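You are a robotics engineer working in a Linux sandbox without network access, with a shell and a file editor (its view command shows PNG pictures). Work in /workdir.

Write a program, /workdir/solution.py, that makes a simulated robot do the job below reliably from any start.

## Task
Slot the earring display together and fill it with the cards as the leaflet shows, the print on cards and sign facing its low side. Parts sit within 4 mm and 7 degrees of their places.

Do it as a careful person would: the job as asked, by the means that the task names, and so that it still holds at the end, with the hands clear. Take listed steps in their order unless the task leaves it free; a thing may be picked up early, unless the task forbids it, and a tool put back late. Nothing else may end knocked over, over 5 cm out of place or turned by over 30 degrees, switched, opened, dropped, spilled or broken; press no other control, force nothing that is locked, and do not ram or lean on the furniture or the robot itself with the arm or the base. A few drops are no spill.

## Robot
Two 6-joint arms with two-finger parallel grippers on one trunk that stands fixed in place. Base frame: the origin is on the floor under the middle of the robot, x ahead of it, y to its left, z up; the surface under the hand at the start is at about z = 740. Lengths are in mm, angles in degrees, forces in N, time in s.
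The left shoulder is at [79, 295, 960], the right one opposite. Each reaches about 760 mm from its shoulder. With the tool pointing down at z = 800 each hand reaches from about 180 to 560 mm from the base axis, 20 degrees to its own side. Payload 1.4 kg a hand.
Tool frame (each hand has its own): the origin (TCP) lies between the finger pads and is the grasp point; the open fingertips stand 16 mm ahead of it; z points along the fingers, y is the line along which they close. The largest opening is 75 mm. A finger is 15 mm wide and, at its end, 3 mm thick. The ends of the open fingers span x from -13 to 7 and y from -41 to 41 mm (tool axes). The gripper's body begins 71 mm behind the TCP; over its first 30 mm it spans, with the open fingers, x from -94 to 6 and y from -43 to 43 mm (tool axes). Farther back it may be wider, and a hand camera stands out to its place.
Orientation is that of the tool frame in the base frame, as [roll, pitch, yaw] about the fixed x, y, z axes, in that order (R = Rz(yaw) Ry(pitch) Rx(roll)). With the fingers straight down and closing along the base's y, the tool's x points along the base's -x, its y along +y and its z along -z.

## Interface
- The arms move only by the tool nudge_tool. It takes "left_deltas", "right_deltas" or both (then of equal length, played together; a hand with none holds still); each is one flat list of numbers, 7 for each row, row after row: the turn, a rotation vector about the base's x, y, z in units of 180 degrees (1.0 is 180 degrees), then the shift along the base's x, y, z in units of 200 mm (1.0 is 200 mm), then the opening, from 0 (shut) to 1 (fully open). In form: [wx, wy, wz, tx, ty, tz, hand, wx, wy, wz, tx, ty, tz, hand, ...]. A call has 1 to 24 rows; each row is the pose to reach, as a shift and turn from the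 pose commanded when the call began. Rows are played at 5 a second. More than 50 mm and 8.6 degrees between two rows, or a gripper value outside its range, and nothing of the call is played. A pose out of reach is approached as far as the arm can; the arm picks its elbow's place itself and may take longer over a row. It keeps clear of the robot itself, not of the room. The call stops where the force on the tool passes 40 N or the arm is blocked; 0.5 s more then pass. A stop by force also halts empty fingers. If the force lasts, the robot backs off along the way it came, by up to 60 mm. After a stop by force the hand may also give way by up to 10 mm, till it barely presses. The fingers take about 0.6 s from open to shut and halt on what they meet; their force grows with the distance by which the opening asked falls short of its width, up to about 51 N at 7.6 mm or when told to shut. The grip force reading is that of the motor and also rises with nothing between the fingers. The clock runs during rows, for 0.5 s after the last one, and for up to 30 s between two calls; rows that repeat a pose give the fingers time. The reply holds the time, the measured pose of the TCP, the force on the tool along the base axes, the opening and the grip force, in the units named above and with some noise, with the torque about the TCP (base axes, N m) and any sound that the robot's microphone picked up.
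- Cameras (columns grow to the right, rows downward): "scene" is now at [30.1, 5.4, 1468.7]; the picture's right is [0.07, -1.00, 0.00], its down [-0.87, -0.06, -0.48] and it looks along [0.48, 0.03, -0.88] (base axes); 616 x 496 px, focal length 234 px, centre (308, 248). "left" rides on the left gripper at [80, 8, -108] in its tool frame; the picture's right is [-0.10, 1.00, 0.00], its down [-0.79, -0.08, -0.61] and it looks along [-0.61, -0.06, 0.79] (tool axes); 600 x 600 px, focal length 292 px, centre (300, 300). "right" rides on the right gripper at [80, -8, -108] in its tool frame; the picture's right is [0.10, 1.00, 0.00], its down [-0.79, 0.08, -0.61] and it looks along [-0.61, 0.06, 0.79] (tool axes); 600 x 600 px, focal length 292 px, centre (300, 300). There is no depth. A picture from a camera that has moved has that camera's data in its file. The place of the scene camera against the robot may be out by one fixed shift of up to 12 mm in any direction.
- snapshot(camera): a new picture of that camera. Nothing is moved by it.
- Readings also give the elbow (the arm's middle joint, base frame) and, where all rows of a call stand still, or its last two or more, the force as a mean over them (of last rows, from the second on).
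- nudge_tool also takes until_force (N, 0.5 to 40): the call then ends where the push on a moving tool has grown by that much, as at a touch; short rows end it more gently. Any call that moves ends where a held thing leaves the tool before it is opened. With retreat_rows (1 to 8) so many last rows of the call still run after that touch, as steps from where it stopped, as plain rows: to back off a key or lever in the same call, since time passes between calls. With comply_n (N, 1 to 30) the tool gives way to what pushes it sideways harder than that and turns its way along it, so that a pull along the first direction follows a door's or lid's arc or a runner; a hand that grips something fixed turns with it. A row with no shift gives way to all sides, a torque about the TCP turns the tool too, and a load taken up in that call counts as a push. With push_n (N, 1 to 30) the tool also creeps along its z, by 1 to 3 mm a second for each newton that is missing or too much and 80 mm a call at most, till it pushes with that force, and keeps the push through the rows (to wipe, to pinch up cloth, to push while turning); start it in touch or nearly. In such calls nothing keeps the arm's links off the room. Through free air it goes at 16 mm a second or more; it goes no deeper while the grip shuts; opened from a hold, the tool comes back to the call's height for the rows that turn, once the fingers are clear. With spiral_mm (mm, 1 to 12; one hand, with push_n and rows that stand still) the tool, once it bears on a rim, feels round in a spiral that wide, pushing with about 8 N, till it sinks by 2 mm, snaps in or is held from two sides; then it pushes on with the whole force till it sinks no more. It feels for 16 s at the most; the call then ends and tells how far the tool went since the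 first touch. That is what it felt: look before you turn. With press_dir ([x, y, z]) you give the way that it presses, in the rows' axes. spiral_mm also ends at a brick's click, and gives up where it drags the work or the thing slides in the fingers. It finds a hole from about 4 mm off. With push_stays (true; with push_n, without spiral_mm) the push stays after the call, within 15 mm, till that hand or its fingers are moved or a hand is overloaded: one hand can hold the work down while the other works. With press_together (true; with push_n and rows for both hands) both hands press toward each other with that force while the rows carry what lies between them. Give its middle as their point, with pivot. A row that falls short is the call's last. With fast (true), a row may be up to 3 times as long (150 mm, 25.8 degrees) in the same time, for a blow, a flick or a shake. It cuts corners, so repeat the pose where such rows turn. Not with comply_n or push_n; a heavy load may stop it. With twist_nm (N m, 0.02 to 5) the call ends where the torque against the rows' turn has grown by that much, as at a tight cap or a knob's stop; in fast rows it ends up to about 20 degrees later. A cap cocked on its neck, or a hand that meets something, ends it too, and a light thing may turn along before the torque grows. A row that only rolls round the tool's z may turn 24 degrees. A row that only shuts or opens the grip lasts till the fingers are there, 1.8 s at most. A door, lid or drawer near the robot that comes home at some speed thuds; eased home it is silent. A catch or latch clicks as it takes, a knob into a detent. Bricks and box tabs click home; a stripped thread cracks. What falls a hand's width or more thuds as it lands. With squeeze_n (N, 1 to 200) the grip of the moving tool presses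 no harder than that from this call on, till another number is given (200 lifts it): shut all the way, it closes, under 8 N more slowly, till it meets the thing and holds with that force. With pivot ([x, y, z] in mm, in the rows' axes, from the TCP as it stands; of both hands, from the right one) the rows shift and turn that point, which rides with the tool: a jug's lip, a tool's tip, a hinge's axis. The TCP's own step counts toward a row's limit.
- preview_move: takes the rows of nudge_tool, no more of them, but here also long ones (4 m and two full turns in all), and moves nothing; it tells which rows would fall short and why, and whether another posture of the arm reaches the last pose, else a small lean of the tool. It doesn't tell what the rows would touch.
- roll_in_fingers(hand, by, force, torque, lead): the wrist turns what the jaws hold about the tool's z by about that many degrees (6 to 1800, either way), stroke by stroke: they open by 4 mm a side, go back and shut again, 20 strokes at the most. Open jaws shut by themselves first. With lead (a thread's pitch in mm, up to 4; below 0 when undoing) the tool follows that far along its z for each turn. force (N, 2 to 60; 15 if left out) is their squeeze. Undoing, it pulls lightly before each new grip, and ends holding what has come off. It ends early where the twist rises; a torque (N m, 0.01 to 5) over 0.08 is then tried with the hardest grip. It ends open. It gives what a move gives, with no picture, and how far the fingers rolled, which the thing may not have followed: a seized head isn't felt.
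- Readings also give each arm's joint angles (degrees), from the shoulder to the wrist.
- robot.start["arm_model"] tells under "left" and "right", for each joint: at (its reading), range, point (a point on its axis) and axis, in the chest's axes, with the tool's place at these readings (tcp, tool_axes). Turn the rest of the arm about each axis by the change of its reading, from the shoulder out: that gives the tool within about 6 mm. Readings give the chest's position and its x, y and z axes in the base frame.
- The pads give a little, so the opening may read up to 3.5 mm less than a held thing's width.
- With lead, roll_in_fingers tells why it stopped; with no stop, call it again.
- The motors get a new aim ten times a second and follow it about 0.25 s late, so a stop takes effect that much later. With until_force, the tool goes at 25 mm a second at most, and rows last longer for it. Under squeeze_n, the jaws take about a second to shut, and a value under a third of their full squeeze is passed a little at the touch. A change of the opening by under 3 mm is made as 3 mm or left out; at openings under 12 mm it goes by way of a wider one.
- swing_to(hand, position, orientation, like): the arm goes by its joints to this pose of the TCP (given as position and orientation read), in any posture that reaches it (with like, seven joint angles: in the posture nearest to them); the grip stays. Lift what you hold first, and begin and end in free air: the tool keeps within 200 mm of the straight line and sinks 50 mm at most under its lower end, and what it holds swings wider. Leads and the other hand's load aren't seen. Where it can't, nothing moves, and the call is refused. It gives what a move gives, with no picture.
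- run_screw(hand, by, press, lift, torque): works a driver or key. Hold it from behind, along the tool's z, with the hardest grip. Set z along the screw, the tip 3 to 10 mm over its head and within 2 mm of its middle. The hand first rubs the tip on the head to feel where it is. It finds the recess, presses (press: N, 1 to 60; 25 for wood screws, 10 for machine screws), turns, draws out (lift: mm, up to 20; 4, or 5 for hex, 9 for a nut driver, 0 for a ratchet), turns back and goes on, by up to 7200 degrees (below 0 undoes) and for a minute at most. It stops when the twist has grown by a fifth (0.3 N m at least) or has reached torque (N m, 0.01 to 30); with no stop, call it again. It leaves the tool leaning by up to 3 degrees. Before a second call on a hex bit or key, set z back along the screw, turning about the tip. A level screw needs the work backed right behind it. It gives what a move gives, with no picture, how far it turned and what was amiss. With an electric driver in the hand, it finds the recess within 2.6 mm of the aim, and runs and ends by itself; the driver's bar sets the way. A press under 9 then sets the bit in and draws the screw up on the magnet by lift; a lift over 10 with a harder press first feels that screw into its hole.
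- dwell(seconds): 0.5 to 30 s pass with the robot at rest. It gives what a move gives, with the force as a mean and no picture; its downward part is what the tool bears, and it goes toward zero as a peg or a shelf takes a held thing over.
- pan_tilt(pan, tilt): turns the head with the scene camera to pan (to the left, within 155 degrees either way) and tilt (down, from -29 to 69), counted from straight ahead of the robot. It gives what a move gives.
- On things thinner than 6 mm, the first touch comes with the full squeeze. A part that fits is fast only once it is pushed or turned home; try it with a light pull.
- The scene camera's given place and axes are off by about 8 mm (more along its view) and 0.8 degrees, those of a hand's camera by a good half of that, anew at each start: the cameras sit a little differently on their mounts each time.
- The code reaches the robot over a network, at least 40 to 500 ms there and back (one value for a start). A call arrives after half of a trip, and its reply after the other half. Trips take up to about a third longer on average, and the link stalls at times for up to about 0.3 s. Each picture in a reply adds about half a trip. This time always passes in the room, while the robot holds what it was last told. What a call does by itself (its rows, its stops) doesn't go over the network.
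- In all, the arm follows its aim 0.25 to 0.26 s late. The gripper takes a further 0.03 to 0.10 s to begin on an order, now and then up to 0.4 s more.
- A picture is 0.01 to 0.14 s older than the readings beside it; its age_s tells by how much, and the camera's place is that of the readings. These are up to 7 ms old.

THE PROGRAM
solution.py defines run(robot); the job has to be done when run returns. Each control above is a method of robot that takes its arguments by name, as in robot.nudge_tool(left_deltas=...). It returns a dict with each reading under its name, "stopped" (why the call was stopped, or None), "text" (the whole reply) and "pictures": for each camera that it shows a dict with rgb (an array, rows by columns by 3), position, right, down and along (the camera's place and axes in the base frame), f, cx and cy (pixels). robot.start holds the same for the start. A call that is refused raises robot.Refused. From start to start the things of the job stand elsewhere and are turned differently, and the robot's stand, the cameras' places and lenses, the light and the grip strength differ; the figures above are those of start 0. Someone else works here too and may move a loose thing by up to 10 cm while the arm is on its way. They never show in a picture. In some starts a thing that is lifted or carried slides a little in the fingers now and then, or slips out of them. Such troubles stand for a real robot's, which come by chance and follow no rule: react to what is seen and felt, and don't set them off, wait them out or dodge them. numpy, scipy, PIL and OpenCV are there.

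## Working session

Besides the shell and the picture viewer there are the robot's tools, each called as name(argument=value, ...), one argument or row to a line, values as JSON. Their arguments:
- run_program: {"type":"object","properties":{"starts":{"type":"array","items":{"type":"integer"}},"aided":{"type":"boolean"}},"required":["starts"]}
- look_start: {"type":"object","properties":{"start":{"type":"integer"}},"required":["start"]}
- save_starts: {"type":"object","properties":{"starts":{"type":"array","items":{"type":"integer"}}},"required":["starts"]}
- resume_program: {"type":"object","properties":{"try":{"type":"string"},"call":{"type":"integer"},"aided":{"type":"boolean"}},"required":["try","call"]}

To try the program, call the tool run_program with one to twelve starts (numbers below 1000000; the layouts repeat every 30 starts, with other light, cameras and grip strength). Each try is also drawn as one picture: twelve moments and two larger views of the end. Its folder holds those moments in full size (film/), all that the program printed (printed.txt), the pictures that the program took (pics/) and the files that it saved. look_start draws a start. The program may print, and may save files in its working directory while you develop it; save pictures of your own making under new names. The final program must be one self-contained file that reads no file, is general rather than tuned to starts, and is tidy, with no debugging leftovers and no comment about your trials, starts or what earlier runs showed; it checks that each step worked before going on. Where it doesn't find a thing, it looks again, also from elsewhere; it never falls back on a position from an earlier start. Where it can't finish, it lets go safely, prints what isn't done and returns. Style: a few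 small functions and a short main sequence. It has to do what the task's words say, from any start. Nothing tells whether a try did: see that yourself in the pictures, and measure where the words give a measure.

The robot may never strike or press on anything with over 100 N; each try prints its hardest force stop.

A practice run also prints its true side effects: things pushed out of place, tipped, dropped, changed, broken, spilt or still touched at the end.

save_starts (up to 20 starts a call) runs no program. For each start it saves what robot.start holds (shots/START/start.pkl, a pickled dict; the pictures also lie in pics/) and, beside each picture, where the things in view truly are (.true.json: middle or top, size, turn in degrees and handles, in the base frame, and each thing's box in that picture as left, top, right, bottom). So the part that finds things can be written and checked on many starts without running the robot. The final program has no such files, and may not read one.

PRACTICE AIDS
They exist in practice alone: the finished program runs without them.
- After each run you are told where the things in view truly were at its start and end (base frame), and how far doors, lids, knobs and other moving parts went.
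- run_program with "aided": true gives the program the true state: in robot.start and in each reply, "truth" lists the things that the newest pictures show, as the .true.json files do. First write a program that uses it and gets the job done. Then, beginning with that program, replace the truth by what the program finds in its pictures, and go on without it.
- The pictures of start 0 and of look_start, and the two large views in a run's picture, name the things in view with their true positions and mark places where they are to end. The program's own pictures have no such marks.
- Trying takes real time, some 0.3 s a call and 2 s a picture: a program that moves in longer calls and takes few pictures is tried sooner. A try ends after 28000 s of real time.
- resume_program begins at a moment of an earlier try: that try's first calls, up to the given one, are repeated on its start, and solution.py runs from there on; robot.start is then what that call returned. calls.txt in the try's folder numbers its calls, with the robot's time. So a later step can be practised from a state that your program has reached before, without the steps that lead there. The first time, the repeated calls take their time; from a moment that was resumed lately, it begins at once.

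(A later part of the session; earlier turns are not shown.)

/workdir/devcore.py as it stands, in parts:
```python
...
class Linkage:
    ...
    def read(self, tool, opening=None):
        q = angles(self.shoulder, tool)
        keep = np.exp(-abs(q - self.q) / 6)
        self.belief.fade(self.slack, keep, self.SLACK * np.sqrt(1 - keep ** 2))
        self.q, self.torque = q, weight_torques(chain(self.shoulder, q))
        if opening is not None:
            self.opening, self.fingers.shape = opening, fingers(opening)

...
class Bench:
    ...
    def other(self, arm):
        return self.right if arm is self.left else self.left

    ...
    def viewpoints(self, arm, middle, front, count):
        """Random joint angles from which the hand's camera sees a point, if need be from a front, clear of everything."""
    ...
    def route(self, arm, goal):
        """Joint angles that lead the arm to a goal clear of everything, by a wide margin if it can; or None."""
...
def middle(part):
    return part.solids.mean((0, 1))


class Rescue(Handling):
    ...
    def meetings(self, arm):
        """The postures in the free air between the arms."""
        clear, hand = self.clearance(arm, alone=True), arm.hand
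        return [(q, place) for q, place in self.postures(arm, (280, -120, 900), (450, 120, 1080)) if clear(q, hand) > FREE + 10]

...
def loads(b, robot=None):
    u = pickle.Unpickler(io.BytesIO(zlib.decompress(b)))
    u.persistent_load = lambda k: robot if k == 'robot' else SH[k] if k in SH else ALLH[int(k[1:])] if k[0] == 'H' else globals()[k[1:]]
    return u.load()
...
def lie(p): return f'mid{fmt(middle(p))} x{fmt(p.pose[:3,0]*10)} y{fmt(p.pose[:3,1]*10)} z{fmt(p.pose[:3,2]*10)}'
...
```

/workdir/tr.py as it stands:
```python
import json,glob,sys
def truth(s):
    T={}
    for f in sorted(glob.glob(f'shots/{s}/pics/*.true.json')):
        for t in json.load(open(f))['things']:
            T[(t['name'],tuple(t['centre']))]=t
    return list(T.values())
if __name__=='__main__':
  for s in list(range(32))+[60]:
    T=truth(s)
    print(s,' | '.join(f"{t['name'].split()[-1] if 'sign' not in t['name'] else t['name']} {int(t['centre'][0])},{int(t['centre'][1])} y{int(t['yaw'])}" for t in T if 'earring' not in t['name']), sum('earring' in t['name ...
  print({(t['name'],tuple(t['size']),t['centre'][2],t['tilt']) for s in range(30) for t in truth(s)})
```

```bash
cd /workdir && cat src/p9*; cat dev.py
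```

```text
# ---------------------------------------------------------------- the display

SIDE_Z = 7.5
NOTCHES = ((36, 85), (-8, 55), (-52, 25))
CARD_Z = 8.0
POST_NOTCH = (62, 162)
HARD = 4.0
# on the base: the two sides, the sign, and the cards in the corners
PLACES = ([pose(x, 0, SIDE_Z, rz=90) for x in (-100, 100)] + [pose(0, POST_NOTCH[0], SIDE_Z + POST_NOTCH[1])]
          + [pose(x, y, SIDE_Z + z + CARD_Z) for x in (-62, 62) for y, z in NOTCHES[::2]])
# shut fingers laid over the far top edge of a rail, leaning along its y, the way that they draw it
HOOKS = grips([(x, 16 - over, abs(x) / 15 + 12 / over) for x in (0, -25, 25) for over in (14, 9, 4)], (0, -20, 20),
              [pose(0, -9, 18, rx=-lean) @ pose(y=-4) for lean in (20, 33, 46, 55)])


def footprint(place, shape, border):
    """Points all over the ground that a thing covers, with a border."""
    x, y = shape.size[:2] / 2 + border
    return moved(place, np.mgrid[-x:x:21j, -y:y:9j, :1].reshape(3, -1).T)


def slide(stops):
    """Close poses on the table through these poses."""
    path = []
    for a, b in zip(stops, stops[1:]):
        shift, turn = (b - a)[:3, 3], heading(inv(a) @ b)
        count = int((norm(shift) + 2 * abs(turn)) / 12) + 1
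        path += [pose(*shift * k / count) @ a @ pose(rz=turn * k / count) for k in range(1, count + 1)]
    return path


class Display(Rescue):
    """The steps of the leaflet."""

    def __init__(self, robot):
        super().__init__(robot)
        self.drawn = np.zeros(2)

    def holder_shift(self, site, obstacles):
        """The shift of the card holder, if any, after which all cards are easy to bring to a site."""
        def worst(shift):
            return min(max((reach(arm, shift @ level(card.pose) @ grip) - 3 * cost for arm, cost, grip in holds), default=0) for card in cards)
        cards = [card for card in self.cards if card.parent is self.holder]
        holds = [(arm, cost, grip) for arm in self.arms for cost, grip in HANDLES[CARD].grips
                 if min(max(reach(arm, site @ place @ grip) for place in row) for row in (PLACES[3::2], PLACES[4::2])) > 3]
        shifts = [pose(far * np.cos(turn * RAD), far * np.sin(turn * RAD)) for far in (22, 33, 55, 75) for turn in range(90, 241, 15)]
        shifts = [shift for shift in shifts if gap(moved(shift, self.holder.solids), obstacles) > 8
                  and self.free[cell_of(footprint(shift @ self.holder.pose, CARD_HOLDER, 15))].all()]
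        return max([np.eye(4)] + shifts, key=lambda s: min(worst(s), 7) - np.sqrt(norm(s[:3, 3])) / 2 + s[1, 3] / 50)

    def sites(self):
        """Places for the base on the free table, each with how well the hardest part can be set in there."""
        shift = self.holder_shift(pose(350, -20, TABLE_Z, rz=-90), self.stand.solids)
        holders = np.concatenate([self.stand.solids, self.holder.solids, moved(shift, self.holder.solids)])
        frame, hand = np.concatenate([moved(place, SIDE.solids) for place in PLACES[:2]]), np.concatenate([jaws(14), PALM])
        takings = [self.takings(part) for part in self.sides + [self.sign]]
        arm = min(self.arms, key=lambda a: norm((a.shoulder - self.holder.pose)[:2, 3]))
        plans = [plan for plan in self.takings(self.cards[4], shift) if plan.arm is arm]
        takings += [[plan for plan in plans if gap(moved(place @ plan.grip, hand), frame) > 5] for place in PLACES[3:]]

        def handiness(site):
            merits = []
            for place, plans in zip(PLACES, takings):
                merits.append(-99)
                for plan in plans:
                    if plan.spare / 2 - plan.cost > merits[-1]:
                        merits[-1] = max(merits[-1], aimed(plan, site @ place).merit)
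            post = min(norm(moved(site, np.array([-100, 62, 0])) - (shift @ card.pose)[:3, 3]) for card in self.cards)
            return 1.2 * min(merits[:5] + [(post - 85) / 8]) + np.clip(min(merits[5:]), 0, 3)
        sites, tried = [], self.random.uniform((260, -170, -120), (460, 90, -60), (4000, 3))
        for count in (200, 320):
            for x, y, yaw in tried:
                site = pose(x, y, self.table.pose[2, 3], rz=yaw)
                if len(sites) < count and self.free[cell_of(footprint(site, BASE, 2))].all():
                    room = gap(moved(site, BASE.solids), holders)
                    if room > 10:
                        sites.append((handiness(site) + room / 30, site))
            sites.sort(key=lambda s: -s[0])
            tried = [unpose(site)[[0, 1, 5]] + self.random.normal(0, (8, 8, 3)) for _, site in sites[:10] * 40]
        return sites

    def path_to(self, site):
        """A way for the base to slide to a site past the holders, or None."""
        here, holders = level(self.base.pose), np.concatenate([self.stand.solids, self.holder.solids])
        need = min(13, gap(self.base.solids, holders), gap(moved(site, BASE.solids), holders)) - 1
        for size in np.linspace(0, 1, 60):
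            end = site if abs(heading(inv(here) @ site)) < 90 + 20 * size * self.random.normal() else site @ pose(rz=180)
            direct = slide([here, end])
            middle = pose(*self.random.normal(0, 70 * size, 2)) @ direct[len(direct) // 2] @ pose(rz=self.random.normal(0, 40 * size))
            path = slide([here, middle, end])
            if all(gap(moved(place, BASE.solids), holders) > need and self.free[cell_of(footprint(place, BASE, -5))].all() for place in path):
                return path
        return None

    def in_the_way(self, path):
        swept = np.concatenate([moved(place, BASE.solids) for place in path])
        near = [rail for rail in self.rails if gap(rail.solids, swept) < min(18, gap(rail.solids, self.base.solids) - 1)]
        return [rail for rail in self.rails if rail.parent in self.arms] or near, swept

    def choose_path(self):
        """The way of the base to a site where the hands reach all seats."""
        best = -50, None
        for merit, site in self.sites()[::3]:
            for part, place in zip(self.sides + [self.sign], PLACES):
                plan = self.plan(part, [site @ place]) if merit > best[0] else None
                merit = min(merit, plan.merit - 6) if plan else -99
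            path = self.path_to(site) if merit > best[0] else None
            if path:
                best = max(best, (merit - len(path) / 30 - 0.2 * len(self.in_the_way(path)[0]), path), key=lambda b: b[0])
        if best[1] is None:
            raise Trouble("there is no place within reach to build the display")
        return best[1]

    def ease(self, rail, place):
        """How easy a rail would be to take from a place."""
        best = -9
        for plan in sorted(self.takings(rail, place @ inv(level(rail.pose))), key=lambda plan: plan.cost - plan.spare / 2):
            merit = plan.spare / 2 - plan.cost
            if merit + 8 > best and (room := self.bare_way(plan.arm, rail, place, place @ plan.grip)[1]) > 0:
                best = max(best, merit + min(room, 8))
        return best

    def raking(self, rail):
        """The best way of drawing a rail over the table to where it is easier to take, or None."""
        others, now, options = self.solids(rail), self.ease(rail, level(rail.pose)), []
        for here in (level(rail.pose), level(rail.pose) @ pose(rz=180)) if now < 7 else ():
            path = list(itertools.takewhile(lambda place: gap(moved(place @ pose(y=12), RAIL.solids), others) > 6, slide([here, here @ pose(y=100)])))
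            gains = [self.ease(rail, place) - now - k / 4 for k, place in enumerate(path)]
            for arm in (arm for arm in self.arms if not arm.held and max(gains, default=0) > 3):
                clear = self.clearance(arm, [rail], alone=True)
                for cost, hook in HOOKS:
                    spare = reach(arm, here @ hook)
                    steps = list(itertools.takewhile(lambda place: min(spare, reach(arm, place @ hook)) > 1
                                                     and clear(arm.joints(place @ hook), jaws(0)) > 2, path))
                    if max(gains[:len(steps)], default=0) > 3:
                        last = np.argmax(gains[:len(steps)])
                        options.append(Plan(arm, hook, cost, spare, [here] + path[:last + 1], gains[last] + spare / 4 - cost))
        for plan in sorted(options, key=lambda plan: -plan.merit):
            if all(self.hook_way(plan.arm, rail, place @ plan.grip)[1] > 2 for place in (plan.goal[0], plan.goal[-1])):
                return plan
        return None

    def hook_way(self, arm, rail, tool):
        return self.way_out(arm, self.clearance(arm, [rail], alone=True), tool, jaws(0), 6)

    def rake(self, rail, plan):
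        arm, before = plan.arm, level(rail.pose)
        way = self.hook_way(arm, rail, plan.goal[0] @ plan.grip)[0]
        arm.grip(0)
        self.travel(arm, way[-1], way)
        if self.confirm(arm, rail):
            path = [level(rail.pose) @ inv(before) @ place for place in plan.goal]
            way = self.hook_way(arm, rail, path[0] @ plan.grip)[0] or way
            arm.follow(way[::-1], pace=12)
            arm.follow([arm.joints(raised(place, -2) @ plan.grip) for place in path], pace=7)
            rail.put(self.table, self.lying(path[-1]), ROUGH)
            arm.follow(self.hook_way(arm, rail, path[-1] @ plan.grip)[0] or [arm.joints(raised(arm.pose, 30))], pace=16)
            self.confirm(arm, rail)

    def bring_near(self, rail):
        """Rake a rail nearer to the hands if it is awkward to take where it lies."""
        for _ in range(3):
            if rail.parent is not self.table or not (plan := self.raking(rail)):
                return
            self.rake(rail, plan)

    def put_aside(self, rail, swept):
        """Lay a rail where it is easy to take and out of the way of the base."""
        self.bring_near(rail)
        others, places = np.concatenate([self.solids(rail), swept]), []
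        for x, y, yaw in self.random.uniform((230, -560, -180), (600, 560, 180), (8000, 3)):
            place = pose(x, y, self.table.pose[2, 3], rz=yaw - 10 * np.sin(4 * yaw * RAD))
            room = gap(moved(place, RAIL.solids), others, 45) if self.free[cell_of(footprint(place, RAIL, 14))].all() else 0
            if room > 26:
                spare = max(reach(arm, place @ grip) for arm in self.arms for _, grip in HANDLES[RAIL].grips[:2])
                places.append((room / 10 + spare - norm((place - rail.pose)[:3, 3]) / 150, place))
        places = [place for _, place in sorted(places, key=lambda p: -p[0])]
        for first in range(0, len(places), 4):
            if self.plan(rail, places[first:first + 4]):
                arm, goal = self.take(rail, lambda: places[first:first + 4])
                way = self.carry(arm, rail, goal)
                self.look(self.view(arm))
                arm.follow(way, pace=16)
                arm.hover(raised(goal, 5), inv(rail.seat), (4, 4, 2.5, 1.5, 0.8, 3))
                arm.pull(raised(arm.pose, goal[2, 3] - rail.pose[2, 3] - 2))
                self.release(arm, rail, self.table)
                return self.confirm(arm, rail)
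        raise Trouble("there is no room to put a rail aside")

    def hauling(self, path):
        """The hold on an end wall of the base that takes it farthest along a path."""
        best = -99, None
        for plan in self.takings(self.base):
            arm, clear, steps = plan.arm, self.clearance(plan.arm, [self.base], alone=True), 0
            for place in path:
                q = arm.joints(place @ plan.grip)
                if arm.leeway(q) < 4 or clear(q, jaws(22)) < 7:
                    break
                steps += 1
            merit = steps + plan.spare / 4 - plan.cost
            if steps and merit > best[0] and self.bare_way(arm, self.base, None, self.base.pose @ plan.grip)[1] > 2:
                best = merit, plan._replace(goal=path[:steps])
        if best[1] is None:
            raise Trouble("the base is out of reach")
        return best[1]

    def haul(self, plan):
        """Slide the base by an end wall."""
        base, arm = self.base, plan.arm
        self.travel(arm, arm.true_q, [arm.joints(place @ plan.grip) for place in plan.goal])
        if not self.close_on(base, plan):
            return False
        for place in plan.goal + plan.goal[-1:] * 4:
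            if place is not plan.goal[-1] or norm(unpose(inv(place) @ base.pose)[[0, 1, 5]]) > 3:
                arm.pull(place @ inv(base.seat))
        self.release(arm, base, self.table)
        return self.confirm(arm, base)

    def set_base(self):
        """Slide the base to where both hands can work on it, its front towards the robot."""
        for rail in self.rails:
            self.bring_near(rail)
        path = self.choose_path()
        for _ in range(10):
            off = unpose(inv(path[-1]) @ self.base.pose)
            if norm(off[:2]) < 10 and abs(off[5]) < 3:
                if self.base.pose[0, 1] < 0:
                    self.base.turn(pose(rz=180))
                return
            rails, swept = self.in_the_way(path)
            if rails:
                self.put_aside(rails[0], swept)
            else:
                self.haul(self.hauling(path))
                path = self.path_to(path[-1]) or self.choose_path()
        raise Trouble("the base does not slide to its place")

    def set_sides(self):
        self.mend()
        for side, place in zip(self.sides, PLACES):
            if side not in self.seats:
                self.fit_in(side, Seat(SIDE, [self.base], place))

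    def set_rails(self):
        """The top rail comes first, as it holds the sides at the right distance for the others."""
        self.mend()
        for number, (y, z) in enumerate(NOTCHES):
            seat, loose = Seat(RAIL, self.sides, pose(y, 0, z)), self.rails[number:]
            if loose[0] not in self.seats:
                handy = [rail for rail in loose if self.plan(rail, [seat.pose, seat.pose @ pose(rz=180)])]
                if not handy:
                    self.put_aside(loose[0], NOTHING)
                self.rails[number:] = sorted(loose, key=lambda rail: rail not in handy)
                self.fit_in(self.rails[number], seat)
        for _ in range(3):
            if abs(self.lean()) > 0.9:
                self.reseat(self.rails[0])
                self.mend()

    def waiting(self, colour):
        """The cards of a colour that are still to be set in."""
        return [card for card in self.cards if card.colour == colour and card not in self.seats and card not in self.lost]

    def slots(self, colour):
        """The free seats for cards of a colour."""
        seats = [Seat(CARD, [self.rails[CARD_COLOURS.index(colour)]], pose(x, 0, CARD_Z)) for x in (-62, 0, 62)]
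        return [seat for seat in seats if all(norm(seat.offset(part)[:3]) > 15 for part in self.seats if part.shape is CARD)]

    def draw_holder(self, shift):
        """Slide the card holder by one of its cards."""
        holder, before = self.holder, self.holder.pose
< truncated lines 274-288 >
...  self.confirm(plan.arm, holder)

    def next_card(self, colour):
        """Share out the free slots among the cards, and give the farthest card with its slot.

        Where a card cannot be brought to a free slot, one that is in already moves on to make room for it.
        """
        def merit(card, seat):
            plan = self.plan(card, [seat.pose])
            return plan.merit if plan else -99
        seats = self.slots(colour)
        cards = [arm.held for arm in self.arms if arm.held] or self.waiting(colour)
        merits = np.array([[merit(card, seat) for seat in seats] for card in cards])
        pairs = sorted(zip(*linear_sum_assignment(np.exp(-merits / 4))), key=lambda pair: merits[pair])
        card, seat, worst = cards[pairs[0][0]], seats[pairs[0][1]], merits[pairs[0]]
        for other in self.seats:
            if (worst < HARD and other.colour == colour and card.parent not in self.arms and merit(other, seat) > HARD
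                    and any(aimed(plan, other.pose).merit + 5 > max(worst, 0) for plan in self.takings(card))):
                return other, seat
        k, j = max(np.argwhere(merits > HARD) if worst < HARD < merits.max() else pairs,
                   key=lambda pair: cards[pair[0]].local[1, 3] + merits[tuple(pair)] / 10)
        return cards[k], seats[j]

    def set_cards(self, colour):
        """Draw the holder near if need be, and slide it back before its last card is taken."""
        self.mend()
        while self.waiting(colour):
            left = len(self.group(self.holder)) - 1
            if left > 1 and not any(arm.held for arm in self.arms):
                shift = self.holder_shift(self.base.pose, self.solids(*self.group(self.holder)))
                if shift[:2, 3].any():
                    self.draw_holder(shift)
            elif left == 1 and norm(self.drawn) > 38 and not any(arm.held for arm in self.arms):
                self.draw_holder(pose(*unit(self.drawn) * 22 - self.drawn))
            self.fit_in(*self.next_card(colour))

    def set_lost_cards(self):
        """With the holder empty, there is more room to get at a card that fell."""
        for card in list(self.lost):
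            self.lost.remove(card)
            self.persist(self.set_cards, card.colour)

    def set_sign(self):
        self.mend()
        if self.sign not in self.seats:
            self.fit_in(self.sign, Seat(SIGN, self.sides, pose(POST_NOTCH[0], 0, POST_NOTCH[1])))

    def check(self):
        """Look the whole display over from both hands, and take them away."""
        for arm in self.arms:
            for rail in self.rails[::2]:
                self.behold(arm, rail, self.seats[rail], elsewhere=True)
            self.mend()
            self.park()

    def persist(self, step, *arguments):
        """Do a step; after a mishap, put things in order and go on with it. A card that is lost is left for the end."""
        mishaps, progress = 0, len(self.seats)
        while True:
            try:
                if mishaps or self.astray():
                    self.recover()
                return step(*arguments)
            except Trouble:
                mishaps, progress = 1 if len(self.seats) > progress else mishaps + 1, max(progress, len(self.seats))
                cards = [part for part in self.astray() if part.shape is CARD and part.parent is self.floor]
                if mishaps > 5 and cards:
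                    self.lost, mishaps = self.lost + cards, 1
                if mishaps > 7:
                    raise

    def give_up(self):
        """Lay down what the hands hold, and take them away."""
        for arm in self.arms:
            with contextlib.suppress(Trouble, self.robot.Refused):
                if arm.held is self.base or arm.held in self.seats:
                    self.release(arm, arm.held, self.floor)
                elif arm.held:
                    self.lay_down(arm)
            with contextlib.suppress(Trouble, self.robot.Refused):
                self.travel(arm, arm.rest)

    def undone(self):
        parts = self.sides + self.rails + self.cards + [self.sign]
        return [part.name for part in parts if part not in self.seats or not self.seats[part].holds(part)]


def leaflet(display):
    """The steps in their order."""
    return ([(display.survey,), (display.set_base,), (display.set_sides,), (display.set_rails,)]
            + [(display.set_cards, colour) for colour in CARD_COLOURS] + [(display.set_lost_cards,), (display.set_sign,), (display.check,)])


def run(robot):
    display = Display(robot)
    try:
        for step in leaflet(display):
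            display.persist(*step)
    except (Trouble, robot.Refused) as trouble:
        print(f"Stopped, as {trouble}.")
        display.give_up()
    if display.undone():
        print("Not in place:", ", ".join(display.undone()))


# ================= DEV ONLY
import pickle, zlib, io, time, traceback, os, sys
np.set_printoptions(precision=2, suppress=True, linewidth=200)
SH = dict(BASE=BASE, SIDE=SIDE, RAIL=RAIL, CARD=CARD, SIGN=SIGN, CARD_HOLDER=CARD_HOLDER, SIDE_HOLDER=SIDE_HOLDER)
LOGF = None; FUSE = []; SLIP = {}; RS = np.random.default_rng()
ALLH = list(HANDLES.values()) + sum(HOLDS.values(), [])
def log(*a):
    global LOGF
    if LOGF is None: LOGF = open('log.txt', 'w')
    print(*a, file=LOGF, flush=True)
class Rob:
    def __init__(s, r): s.r = r; s.start = r.start; s.Refused = r.Refused; s.n = 0; s.t = 0; s.last = None; s.pic = None
    def slip(s, kw):
        arm, far = FUSE; key = arm.name + '_deltas'
        if not arm.held: FUSE.clear()
        if key not in kw or not FUSE: return s.r.nudge_tool(**kw)
        R = np.reshape(kw[key], (-1, 7)); c = np.cumsum(norm(np.diff(np.r_[[np.zeros(3)], R[:, 3:6]], axis=0), axis=1)) * 200
        if c[-1] < far or len(R) < 3: FUSE[1] -= c[-1]; return s.r.nudge_tool(**kw)
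        k = min(int(np.argmax(c >= far)), 20); R = R[np.minimum(np.r_[:k + 2, k + 1], len(R) - 1)]; R[k:, 6] = max(arm.opening + 5, 12) / 75; FUSE.clear()
        s.r.nudge_tool(**{key: R.ravel().tolist()}); r = dict(s.r.nudge_tool(**{key: [0.] * 21})); s.n += 1
        r['stopped'] = 'INJECTED slip'; r['text'] = fmt(r[arm.name + '_position']); return r
    def __getattr__(s, k):
        def f(**kw):
            r = s.slip(kw) if k == 'nudge_tool' and FUSE else getattr(s.r, k)(**kw); s.n += 1; s.t = r.get('t', s.t); s.last = r
            if k == 'snapshot': s.pic = r['pictures'][kw['camera']]
            if r.get('stopped'): log('   STOPPED', s.n, r['stopped'], r['text'][:300])
            elif k == 'nudge_tool':
                odd = [l for l in r['text'].split('\n') if l.strip() and not l.startswith(('left_', 'right_', 't:', 'chest', 'head pan', 'left joints', 'right joints'))]
                key = ''.join(c for c in str(odd) if not c.isdigit())
                if key != getattr(Rob, 'key', '[]'): log('   TEXT', s.n, odd)
                Rob.key = key
            return r
        return f
def dumps(o):
    b = io.BytesIO(); p = pickle.Pickler(b)
    def pid(x):
        if isinstance(x, Rob) or type(x).__name__ == 'Fake': return 'robot'
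        if isinstance(x, type) and x.__name__ in globals() and x is globals()[x.__name__] and x.__module__ == Bench.__module__: return 'G' + x.__name__
        if isinstance(x, Handle): return next((f'H{k}' for k, v in enumerate(ALLH) if v is x), None)
        if isinstance(x, Shape): return next((k for k, v in SH.items() if v is x), None)
    p.persistent_id = pid; p.dump(o); return zlib.compress(b.getvalue(), 1)
def loads(b, robot=None):
    u = pickle.Unpickler(io.BytesIO(zlib.decompress(b)))
    u.persistent_load = lambda k: robot if k == 'robot' else SH[k] if k in SH else ALLH[int(k[1:])] if k[0] == 'H' else globals()[k[1:]]
    return u.load()
def fmt(v): return '[' + ' '.join(f'{x:.1f}' for x in v) + ']'
def trace(cls, name, say):
    f = getattr(cls, name)
    def g(s, *a, **k):
        t0 = time.process_time(); r = f(s, *a, **k)
        m = say(s, r, *a, **k)
        if m: log(f' {s.robot.n} t{s.robot.t:.0f} {name} {m}' + (f' cpu{time.process_time()-t0:.0f}' if time.process_time() - t0 > 3 else ''))
        return r
    setattr(cls, name, g)
_view = Bench.view
def view(s, arm=None):
    v = _view(s, arm); v.n, v.pic = s.robot.n, s.robot.pic; return v
Bench.view = view
_look = Bench.look
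SAVE = True
def look(s, view):
    if SAVE:
        fr, h = s.free, s.heights; s.free = s.heights = None
        who = next((a.name for a in s.arms if a.camera is view.camera), 'scene')
        open(f'look{view.n:04d}.z', 'wb').write(dumps((s, who, {k: (cv2.imencode('.jpg', v, [1, 97])[1] if k == 'rgb' else v) for k, v in view.pic.items()})))
        s.free, s.heights = fr, h
    return _look(s, view)
Bench.look = look
def short(t): return {'holder of the sides': 'stand', 'card holder': 'holder'}.get(t.name, t.name.split()[0][:4]) + ('*' if isinstance(t.parent, Arm) else '')
trace(Bench, 'look', lambda s, r, v: next((a.name for a in s.arms if a.camera is v.camera), 'scene') + ' ' + ' '.join(f'{short(t)}{q*100:.0f}' for t, q in r.items() if q is not None and (t.shape is not CARD or t.parent is not s.holder)))
trace(Survey, 'locate', lambda s, r, v, t: f'{t.name} {r} {fmt(unpose(t.pose)[[0,1,5]])}')
def tilt(g): return f'{fmt(g[:3,3])} tilt{np.degrees(np.arctan2(g[0,2],-g[2,2])):.0f} flip{int(g[1,1]<0)}'
trace(Handling, 'plan', lambda s, r, p, *g, **k: sys._getframe(2).f_code.co_name in ('take', 'reseat', 'draw_holder', 'take_up', 'transfer') and f'{p.name} ' + (f'{r.arm.name} {tilt(r.grip)} lean{np.degrees(np.arcsin(r.grip[2,1])):.0f}' if r else 'None'))
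trace(Handling, 'close_on', lambda s, r, p, pl: f'{p.name} {r} w{pl.arm.opening:.1f}' + (f' off{fmt(unpose(pl.grip@p.seat))}' if r else ''))
_off = Seat.offset
def soff(s, part):
    r = _off(s, part); a = part.parent; who = sys._getframe(1).f_code.co_name
    if who == 'never': log(f'   {who} {part.name} off{fmt(r)}' + (f' F{fmt(a.force)}' if isinstance(a, Arm) else ''))
    return r
Seat.offset = soff
def endstr(seat, part): o = seat.ends(part)[1]; return f'{fmt(o[0])} {fmt(o[1])} r{_off(seat, part)[3]:.1f}'
_ph = Handling.press_home
def ph(s, arm, part, seat, point):
    s.curseat = seat; log('   DOWN', part.name, endstr(seat, part)); _ph(s, arm, part, seat, point); s.curseat = None
Handling.press_home = ph
_bear = Handling.bear
def bear(s, arm, part, pushes, **k):
    who = sys._getframe(1).f_code.co_name; _bear(s, arm, part, pushes, **k); seat = s.seats[part] if who == 'square' else s.curseat
    R = seat.pose[:3, :3]
    log('  ', 'squared' if who == 'square' else 'pressed' if k else 'eased', ' '.join(fmt(f @ R) for p, f in pushes), '->', endstr(seat, part), f'lean{s.lean():.1f}' if part.shape is RAIL else '')
Handling.bear = bear
trace(Display, 'raking', lambda s, r, rail: f'ease{s.ease(rail, level(rail.pose)):.1f} ' + f'{fmt(unpose(rail.pose)[[0,1,5]])} ' + (f'{r.arm.name} {tilt(r.grip)} lean{np.degrees(np.arcsin(r.grip[2,1])):.0f} n{len(r.goal)} merit{r.merit:.1f} cost{r.cost:.1f}' if r else 'None'))
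trace(Handling, 'centre', lambda s, r, arm, seat: endstr(seat, s.sign))
trace(Display, 'rake', lambda s, r, rail, p: f'-> {fmt(unpose(rail.pose)[[0,1,5]])} wanted {fmt(unpose(p.goal[-1])[[0,1,5]])}')
_al = Arm.alight
def al(s, tool, up):
    _al(s, tool, up)
    s.errs = getattr(s, 'errs', 0) + 1
Arm.alight = al
def hov(s, r, goal, grip, *tol, **k):
    n, s.errs = s.errs, 0
    return f'{s.name} n{n} {fmt(unpose(inv(goal)@s.pose@inv(grip)))}'
trace(Arm, 'hover', hov)
trace(Arm, 'pull', lambda s, r, tool, **k: sys._getframe(2).f_code.co_name in ('haul', 'draw_holder') and f'{s.name} {fmt(unpose(inv(tool)@s.pose))} F{fmt(s.force)}')
trace(Bench, 'go', lambda s, r, arm, way: way and f'{arm.name} n{len(way)} q{way[-1].round().astype(int).tolist()}' + (f' err{fmt(arm.true_q-way[-1])} bias{fmt(arm.bias)}' if abs(arm.true_q-way[-1]).max() > 1.2 or abs(arm.bias).max() > 1 else ''))
trace(Display, 'choose_path', lambda s, r: f'{fmt(unpose(r[-1])[[0,1,5]])} n{len(r)} rails{len(s.in_the_way(r)[0])}')
trace(Display, 'hauling', lambda s, r, p: f'{r.arm.name} {fmt(r.grip[:3,3])} {len(r.goal)}/{len(p)}')
def state(d): return (f'LEAN{d.lean():.1f} ' if len(d.seats) > 1 else '') + ' '.join(f'{short(p)} h{s.height(p):.1f} x{s.offset(p)[0]:.1f} r{s.offset(p)[3]:.1f};' for p, s in d.seats.items() if p.shape is not CARD or p is list(d.seats)[-1] or not s.holds(p))
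_mend = Handling.mend
def mend(s):
    if sys._getframe(1).f_code.co_name in ('fit_in', 'check'): log('  STATE', state(s))
    _mend(s)
Handling.mend = mend
_rs = Handling.reseat
def reseat(s, p):
    log('  RESEAT', p.name, fmt(s.seats[p].offset(p))); _rs(s, p); log('  STATE', state(s))
Handling.reseat = reseat
_rec = Rescue.recover
def recover(s):
    log('  RECOVER', s.robot.n, getattr(s, 'why', None)); open(f'ckr{s.robot.n}.z', 'wb').write(dumps((s, 0, s.robot.n))); _rec(s)
Rescue.recover = recover
def lie(p): return f'mid{fmt(middle(p))} x{fmt(p.pose[:3,0]*10)} y{fmt(p.pose[:3,1]*10)} z{fmt(p.pose[:3,2]*10)}'
trace(Rescue, 'find_fallen', lambda s, r, p: f'{p.name} {lie(p)} oriented{s.oriented}')
trace(Rescue, 'orient', lambda s, r, v, p: f'{lie(p)} oriented{s.oriented}')
trace(Rescue, 'transfer', lambda s, r, g, p: f'{g.name} {tilt(r[0])} q{r[1].round().tolist()}')
trace(Rescue, 'hand_over', lambda s, r, p: f'{p.name} now {p.parent.name}')
trace(Handling, 'pinch', lambda s, r, arm, p, *a: (p.handle is not HANDLES[p.shape] or not r or all(a.held for a in s.arms)) and f'{p.name} {arm.name} {r} w{arm.opening:.1f}/{p.handle.width} F{fmt(arm.force)}')

_ti = Trouble.__init__
def ti(s, m): _ti(s, m); log('  TROUBLE', m[:150])
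Trouble.__init__ = ti
_lift = Handling.lift
def lift(s, arm, part):
    if sys._getframe(1).f_code.co_name == 'take' and RS.random() < SLIP.get(part.shape, 0): FUSE[:] = arm, RS.uniform(15, 80) if RS.random() < .35 else RS.uniform(80, 380); log('  FUSE', part.name, int(FUSE[1]))
    _lift(s, arm, part)
Handling.lift = lift
_ins = Handling.insert
def ins(s, *a): FUSE.clear(); _ins(s, *a)
Handling.insert = ins
RESUME = None; STOP = 99; EXTRA = None
def run(robot):
    rob = Rob(robot); t0 = time.time(); k = 0
    if RESUME:
        d, k, rob.n = loads(open(RESUME, 'rb').read(), rob)
    else: d = Display(rob)
    steps = leaflet(d)
    try:
        while k < min(len(steps), STOP):
            log('STEP', k, steps[k][0].__name__, 'call', rob.n, 't', rob.t, 'real', int(time.time() - t0), 'cpu', int(time.process_time()))
            d.persist(*steps[k]); k += 1
            open(f'ck{k:02d}.z', 'wb').write(dumps((d, k, rob.n)))
        if EXTRA: EXTRA(d)
        print('done', k, 't', int(rob.t), 'real', int(time.time() - t0), d.undone() if k > 9 else '')
    except Exception as e:
        log(traceback.format_exc()); print('FAILED in', k, repr(e)[:200])
        open('ckfail.z', 'wb').write(dumps((d, k, rob.n)))
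        if isinstance(e, (Trouble, robot.Refused)): log('GIVE UP'); d.give_up()
```

```bash
cd /workdir && cat rl.sh; ./rl.sh 033_start6 | cut -c1-220 | tail -70; sed -n '/def draw_holder/,/def next_card/p' src/p9_job.py
```

```text
#!/bin/bash
# rl.sh RUN : rescue log
sed -n '/RECOVER\|=== TEST/,$p' /workdir/runs/*$1/log.txt | grep -v "^  File\|^    \|^Traceback\| go .*\]$\| hover \|^left_\|^right_\|^chest\|^head" | awk '/ look /{ if ($0 !~ /\*/) next; n=split($0,w," "); s=" " w[1] " look " w[4]; for(i=5;i<=n;i++) if (w[i] ~ /\*/) s=s " " w[i]; printf "%s;", s; next} {print}' | cut -c1-${2:-230}
=== TEST 0 rail
 32 t90 plan rail left [0.0 0.0 20.0] tilt-0 flip1 lean0
 42 t111 close_on rail True w17.6 off[0.6 -0.0 0.8 -0.0 -0.0 0.0]
  RECOVER 50 None
 65 t170 orient mid[358.9 352.6 749.8] x[4.2 -9.1 -0.1] y[9.1 4.2 0.0] z[0.0 -0.1 10.0] orientedTrue
 68 t183 orient mid[357.1 353.2 753.9] x[-4.1 9.1 0.1] y[0.0 -0.1 10.0] z[9.1 4.1 0.0] orientedFalse
 68 t183 find_fallen rail mid[357.1 353.2 753.9] x[-4.1 9.1 0.1] y[0.0 -0.1 10.0] z[9.1 4.1 0.0] orientedFalse cpu8
 68 t183 plan rail left [0.0 11.0 9.0] tilt90 flip1 lean90
 74 t204 orient mid[358.4 352.8 751.8] x[-4.1 9.1 0.0] y[-9.1 -4.1 0.0] z[0.0 -0.0 10.0] orientedTrue
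 76 t206 orient mid[358.4 353.0 751.6] x[-4.1 9.1 0.0] y[-9.1 -4.1 0.0] z[0.0 -0.0 10.0] orientedTrue
   STOPPED 77 stopped in row 20 (left hand): the force on the tool passed its limit at 43 N (the readings are from after the stop); the commanded pose is now the measured one t: 210.5
right
  TROUBLE the left arm was stopped: stopped in row 20 (left hand): the force on the tool passed its limit at 43 N (the readings are from after the stop); the co
  RECOVER 77 None
   TEXT 78 ['stops so far: 1, the hardest at 43 N']
 89 t240 orient mid[409.5 379.6 750.0] x[3.8 -9.2 0.0] y[0.1 0.1 -10.0] z[9.2 3.8 0.2] orientedFalse
 91 t246 orient mid[408.3 377.9 750.2] x[-3.8 9.2 -0.0] y[9.2 3.8 0.1] z[0.1 0.0 -10.0] orientedFalse
 91 t246 find_fallen rail mid[408.3 377.9 750.2] x[-3.8 9.2 -0.0] y[9.2 3.8 0.1] z[0.1 0.0 -10.0] orientedFalse cpu5
 91 t246 plan rail left [-30.0 -0.0 -2.0] tilt165 flip0 lean-0
 95 t257 orient mid[409.1 378.5 749.2] x[-3.9 9.2 0.0] y[-9.2 -3.9 -0.1] z[-0.0 -0.0 10.0] orientedTrue
 97 t258 orient mid[409.0 378.4 749.2] x[-3.9 9.2 0.0] y[-9.2 -3.9 -0.0] z[-0.0 -0.0 10.0] orientedTrue
   STOPPED 99 stopped in row 12 (left hand): the force on the tool passed its limit at 52 N (the readings are from after the stop); the commanded pose is now the measured one t: 267.0
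  TROUBLE the left arm was stopped: stopped in row 12 (left hand): the force on the tool passed its limit at 52 N (the readings are from after the stop); the co
  RECOVER 99 None
 112 t293 orient mid[404.5 365.0 818.6] x[-5.3 8.5 -0.1] y[-6.1 -3.7 7.0] z[5.9 3.7 7.1] orientedFalse
 114 t298 orient mid[447.5 380.6 765.0] x[-5.6 8.3 0.4] y[0.8 0.1 10.0] z[8.2 5.6 -0.7] orientedFalse
 118 t315 orient mid[458.5 383.4 754.3] x[-5.4 8.4 0.2] y[-0.2 -0.3 10.0] z[8.4 5.4 0.4] orientedFalse
 122 t330 orient mid[457.0 385.5 751.4] x[-5.5 8.4 0.1] y[-0.1 -0.3 10.0] z[8.4 5.5 0.2] orientedFalse
 122 t330 find_fallen rail mid[457.0 385.5 751.4] x[-5.5 8.4 0.1] y[-0.1 -0.3 10.0] z[8.4 5.5 0.2] orientedFalse cpu11
 122 t330 plan rail left [-60.0 11.0 9.0] tilt-63 flip1 lean90
 128 t356 orient mid[458.0 385.7 751.2] x[-5.4 8.4 0.1] y[-0.1 -0.2 10.0] z[8.4 5.4 0.2] orientedFalse
 130 t358 orient mid[457.9 385.7 751.2] x[-5.4 8.4 0.1] y[-0.1 -0.2 10.0] z[8.4 5.4 0.2] orientedFalse
 140 t376 pinch rail left True w17.2/18 F[-2.4 -0.1 1.1]
 140 t376 close_on rail True w17.2 off[-1.5 2.0 0.0 -0.0 -0.0 0.1]
   STOPPED 142 stopped in row 5 (left hand): the held thing left the tool; the commanded pose is now the measured one t: 381.2
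  TROUBLE the left arm was stopped: stopped in row 5 (left hand): the held thing left the tool; the commanded pose is now the measured one
=== TEST 1 rail
  TROUBLE the rail has slipped out
<run_path>.Stopped: the rail has slipped out

GIVE UP
  TROUBLE the rail has slipped out
  TROUBLE the rail has slipped out
    def draw_holder(self, shift):
        """Slide the card holder by one of its cards."""
        holder, before = self.holder, self.holder.pose
        cards = sorted(self.group(holder)[1:], key=lambda card: norm(card.local[:2, 3] - (0, -20)))
        card, plan = next(((c, plan) for c in cards if (plan := self.plan(c, [shift @ level(c.pose)]))), (None, None))
        if plan is None or not self.close_on(card, plan):
            raise Trouble("the card holder could not be taken hold of")
        slot, place = pose(*(inv(before) @ card.pose)[:2, 3], 6), shift @ holder.pose
        try:
            for step in slide([holder.pose, place]) + [place] * 3:
                if step is not place or norm((card.pose - place @ slot)[:2, 3]) > 4:
                    plan.arm.pull(step @ slot @ inv(card.seat))
        finally:
            holder.put(self.table, self.lying(card.pose @ inv(slot)), ROUGH)
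            self.drawn += (holder.pose - before)[:2, 3]
            self.release(plan.arm, card, holder)
            card.put(holder, slot, SLOTTED[CARD])
        self.confirm(plan.arm, holder)

    def next_card(self, colour):
```

```bash
cd /workdir && ./rl.sh 033_start9 | cut -c1-200 | tail -22; ./rl.sh 033_start1 | cut -c1-200 | head -40; cat fake.py | head -80; cat sub.py
```

```text
  RECOVER 45 None
 62 t167 orient mid[397.8 131.0 740.2] x[10.0 0.2 -0.0] y[-0.0 0.1 -10.0] z[-0.2 10.0 0.1] orientedTrue
 68 t190 orient mid[397.6 130.1 741.4] x[10.0 0.2 0.0] y[0.0 0.0 -10.0] z[-0.2 10.0 0.0] orientedTrue
 68 t190 find_fallen yellow card mid[397.6 130.1 741.4] x[10.0 0.2 0.0] y[0.0 0.0 -10.0] z[-0.2 10.0 0.0] orientedTrue cpu14
 68 t190 plan yellow card None
 68 t190 plan yellow card left [0.0 -16.8 28.7] tilt-27 flip0 lean0
 73 t209 orient mid[397.6 129.5 741.3] x[10.0 0.2 0.1] y[0.1 0.2 -10.0] z[-0.2 10.0 0.2] orientedTrue
 77 t214 pinch yellow card left True w25.5/27 F[-1.7 0.0 3.6]
 77 t214 close_on yellow card True w25.5 off[0.0 -0.2 -0.1 -0.2 -0.0 -0.0]
 80 look left yell*78;
GIVE UP
=== TEST 0 sign
 30 t88 plan sign right [0.0 0.0 42.0] tilt-36 flip1 lean0 cpu4
 39 t110 close_on sign True w1.9 off[-1.0 0.0 0.4 -0.0 -0.1 0.0]
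  RECOVER 50 None
 67 t181 orient mid[340.5 -187.6 753.0] x[-9.6 2.7 1.0] y[1.0 -0.1 9.9] z[2.7 9.6 -0.1] orientedFalse
  TROUBLE the sign has fallen out of sight
  RECOVER 84 None
 105 t313 orient mid[335.5 -189.0 757.5] x[-9.6 2.7 0.9] y[0.2 -2.7 9.6] z[2.9 9.2 2.5] orientedFalse
 107 t321 orient mid[338.6 -186.7 752.4] x[-9.6 2.8 1.0] y[1.0 -0.2 10.0] z[2.8 9.6 -0.1] orientedFalse
 107 t321 find_fallen sign mid[338.6 -186.7 752.4] x[-9.6 2.8 1.0] y[1.0 -0.2 10.0] z[2.8 9.6 -0.1] orientedFalse cpu15
 107 t321 plan sign None
 107 t321 plan sign right [0.0 14.5 22.0] tilt-63 flip1 lean90
 112 t341 orient mid[338.6 -186.8 752.5] x[-9.6 2.8 1.0] y[1.0 -0.2 10.0] z[2.8 9.6 -0.1] orientedFalse
 114 t342 orient mid[338.6 -186.9 752.5] x[-9.6 2.8 1.0] y[1.0 -0.2 10.0] z[2.8 9.6 -0.1] orientedFalse
 119 t353 pinch sign right True w43.7/44 F[0.0 -0.4 2.0]
 119 t353 close_on sign True w43.7 off[1.6 2.7 0.0 -0.0 -0.0 0.1]
 122 look right sign*76; 125 look left sign*75; 125 t371 orient mid[359.8 99.4 1074.2] x[-8.3 -2.3 -5.1] y[1.6 -9.7 1.7] z[-5.4 0.6 8.4] orientedTrue
 125 t371 plan sign None
 125 t371 transfer right [50.0 0.0 42.0] tilt0 flip0 q[19.0, 17.0, 99.0, 65.0, 63.0, -4.0]
 129 look right sign*75; 130 look left sign*66; 132 look right sign*76; 133 look left sign*58; 135 look left sign*58; 138 t394 pinch sign left True w2.2/3 F[0.5 0.7 2.3]
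 142 t407 hand_over sign now left cpu7
=== TEST 1 sign
  TROUBLE the left arm fell short
<run_path>.Stopped: the left arm fell short

GIVE UP
from devcore import *
import devcore
from tr import truth
from multiprocessing import Pool
class Fake:
    class Refused(Exception): pass
    def __init__(s,S): s.start=S;s.p={n:pose_read(S,n) for n in('left','right')};s.n=0;s.t=0
    def pan_tilt(s,**k): pass
    def nudge_tool(s,**k):
        n='left' if 'left_deltas' in k else 'right';R=np.reshape(k[n+'_deltas'],(-1,7));s.n+=1;s.t+=len(R)/5+.8
        D=np.diff(np.r_[np.zeros((1,7)),R],axis=0);assert norm(D[:,3:6],axis=1).max()<.25
        r=R[-1];M=s.p[n].copy();M[:3,:3]=pose(0,0,0,*r[:3]*180)[:3,:3]@M[:3,:3];M[:3,3]+=r[3:6]*200;s.p[n]=M
        from scipy.spatial.transform import Rotation as Ro
        return {n+'_position':M[:3,3],n+'_orientation':Ro.from_matrix(M[:3,:3]).as_euler('xyz',True),n+'_gripper_width':r[6]*75,n+'_force':[0,0,0],'stopped':None}
Arm.FRICTION=Arm.FRICTION*0
class D(Display):
    def view(s,arm=None): s.robot.n+=1;return None
    def look(s,v): return {t:.8 for t in s.things}
    def insert(s,arm,part,seat):
        log('J3',int(arm.joints(seat.pose@inv(part.seat))[2]),part.name);arm.follow([arm.joints(seat.pose@inv(part.seat))]);s.robot.t+=20
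Arm.alight=lambda s,tool,up:(s.follow([s.joints(tool)]),setattr(s,'errs',1))
_grip=Arm.grip
def grip(s,o,*a):
    _grip(s,o,*a)
    if o==0 and 'part' in sys._getframe(1).f_locals: s.opening=s.asked=sys._getframe(1).f_locals['part'].handle.width
Arm.grip=grip
def make(st):
    S=pickle.load(open(f'shots/{st}/start.pkl','rb'));T=truth(st);d=D(Fake(S));get=lambda k:[t for t in T if k in t['name']]
    P=lambda t,dy=0:pose(*t['centre'][:2],0,rz=t['yaw']+dy)
    cs=get('earring card');H=P(cs[0]);c=np.mean([t['centre'] for t in cs],0);H[:2,3]=c[:2];assert len(cs)==9
    rails=get('rail')+[dict(centre=[171,-57],yaw=-89)]
    for t,M in zip([d.base,d.stand,d.holder]+d.rails,[P(get('base')[0]),P(max(get('stepped'),key=lambda t:t['centre'][1]),90),H@pose(0,3.4)]+[P(r) for r in rails]):
        t.put(d.table,M,LYING);d.things+=d.group(t)
    for c in d.cards: c.colour=min(cs,key=lambda t:norm(c.pose[:2,3]-t['centre'][:2]))['name'].split()[0];c.name=c.colour+' card'
    p=S['pictures']['scene'];d.head.local=camera_read(p);ys=d.stand.pose[1,3]
    free,H=lay_of_land(View(p,d.head),np.concatenate([d.solids()[1:],d.left.solids,d.right.solids]))
    broad=grown(grown(free,-25),25)>0;front=np.median(CELLS[broad.argmax(0),0,0][broad.any(0)&(abs(CELLS[0,:,1])<450)]);front=min(front,min(t.solids[...,0].min() for t in d.things)-5);log('front',front)
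    box=(CELLS[...,0]>=front)&(CELLS[...,0]<max(560,d.base.solids[...,0].max()+10))&(CELLS[...,1]>ys-130)&(CELLS[...,1]<d.holder.pose[1,3]+220)
    free[CELLS[...,1]<ys-130]=False;d.free=free|box;d.heights=np.where(box,740,np.minimum(H,np.where(CELLS[...,0]<600,800,1040)));d.margin=FREE;d.park();return d
def minj(L):
    return sorted(int(l.split()[1]) for l in L.split('\n') if l.startswith('J3'))[:4]
def one(st):
    devcore.LOGF=open(f'v/fake{st}.txt','w');d=make(st);t0=time.process_time();fails=[]
    for f,*a in leaflet(d)[1:LAST]:
        name=f.__name__;log('STEP',name)
        try: f(*a)
        except Trouble as e:
            fails.append(f'{name}: {e}');open(f'v/fake{st}.z','wb').write(dumps(d.__dict__))
            if 'card' not in name or any(x.held for x in d.arms): break
    L=open(f'v/fake{st}.txt').read()
    return f"{st} site{fmt(unpose(d.base.pose)[[0,1,5]])} t{d.robot.t:.0f} cpu{time.process_time()-t0:.0f} hauls{L.count('hauling')} aside{L.count('close_on rail')-3} cards{L.count('card True')} drawn{fmt(d.drawn)} minJ3 {minj(L)} {fails}"
LAST=99
if __name__=='__main__':
    with Pool(2) as p:
        for r in p.imap(one,[int(a) for a in sys.argv[1:]] or range(30)): print(r,flush=True)
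import glob
def sub(p,a,b,n=1):
    f=glob.glob(f'/workdir/src/p{p}_*')[0] if isinstance(p,int) else p
    s=open(f).read(); assert s.count(a)==n,(f,a,s.count(a))
    open(f,'w').write(s.replace(a,b))
```

```bash
cd /workdir && cat > x.py <<'E'
from devcore import *
import devcore
devcore.LOGF=sys.stdout
d,k,n=loads(open('runs/033_start9/ckfail.z','rb').read(),type('Fake',(),{'n':0,'t':0})())
arm=[a for a in d.arms if a.held][0];part=arm.held;eye=d.other(arm)
print(lie(part),d.oriented,arm.true_q,eye.true_q)
vp=d.viewpoints(eye,middle(part),None,40);print(len(vp),[d.route(eye,q) is not None for q in vp[:6]])
m=d.meetings(arm);print(len(m))
print(np.array([middle_[1][:3,3] for middle_ in m[:10]]))
E
python3 x.py; grep -n "look\|go " runs/033_start1/log.txt | sed -n '10,32p' | cut -c1-150
```

```text
mid[450.7 120.5 985.7] x[6.6 -7.3 -1.8] y[6.2 6.6 -4.2] z[4.3 1.6 8.9] True [-47.72  35.48  89.25  62.94  65.94  93.32] [-54.49  -8.15  98.14  71.74   0.06   0.33]
1 [True]
615
[[ 316.92    7.84  946.17]
 [ 336.9    42.9  1071.46]
 [ 424.8   -24.35 1091.41]
 [ 412.86  -14.28  990.41]
 [ 426.6   119.6   992.64]
 [ 400.26  -35.65  965.79]
 [ 352.69   72.13  969.99]
 [ 337.98 -117.64  985.2 ]
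 [ 307.11 -126.75  976.55]
 [ 333.11  -67.67  929.24]]
17: 16 t46 look left base87 stand77 holder85 rail80 side64 sign76
18: 18 t56 go left n1 q[55, -8, 98, 72, 0, 0]
19: 19 t61 go right n1 q[-9, -8, 125, 41, -1, 0]
20: 20 t61 look right base90 stand85 rail85 side70 side67 sign49
21: 21 t66 go right n1 q[27, 30, 82, 53, -17, 30]
22: 22 t66 look right base90 stand88 holder89 rail87 side70 side76 sign82
23: 23 t70 go right n1 q[18, 40, 72, 75, -23, 86]
24: 24 t70 look right base88 stand84 rail89 side73 side59 sign76
25: 25 t76 go right n1 q[36, 17, 124, -5, -16, 60]
26: 26 t76 look right base87 stand83 holder87 rail88 side65 side60 sign76
27: 28 t87 go right n2 q[-55, -8, 98, 72, 0, 0]
32: 33 t103 go right n2 q[7, 14, 132, -2, -2, 4]
33: 34 t103 look right base84 stand79 rail87 side66 side67 sign52
34: 36 t105 look right base83 stand75 rail88 side64 side69 sign59
37: 42 t120 go right n2 q[40, 27, 117, 37, -43, 52]
40: 55 t149 go right n1 q[-55, -8, 98, 72, 0, 0]
41: 57 t150 look scene base88 holder73 stand69 rail77 rail62 rail82 side67 side60
42: 59 t152 look scene base88 holder73 stand69 rail77 rail62 rail83 side67 side60
43: 62 t165 go right n1 q[92, 3, 113, 68, -45, 69]
44: 63 t165 look right base89 holder87 stand81 rail89 side69 side66
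45: 66 t181 go right n2 q[2, 12, 132, 35, 44, -96]
46: 67 t181 look right base82 holder78 stand92 rail62 rail91 rail73
48: 69 t194 go left n1 q[-41, 41, 102, -12, -51, 25]
```

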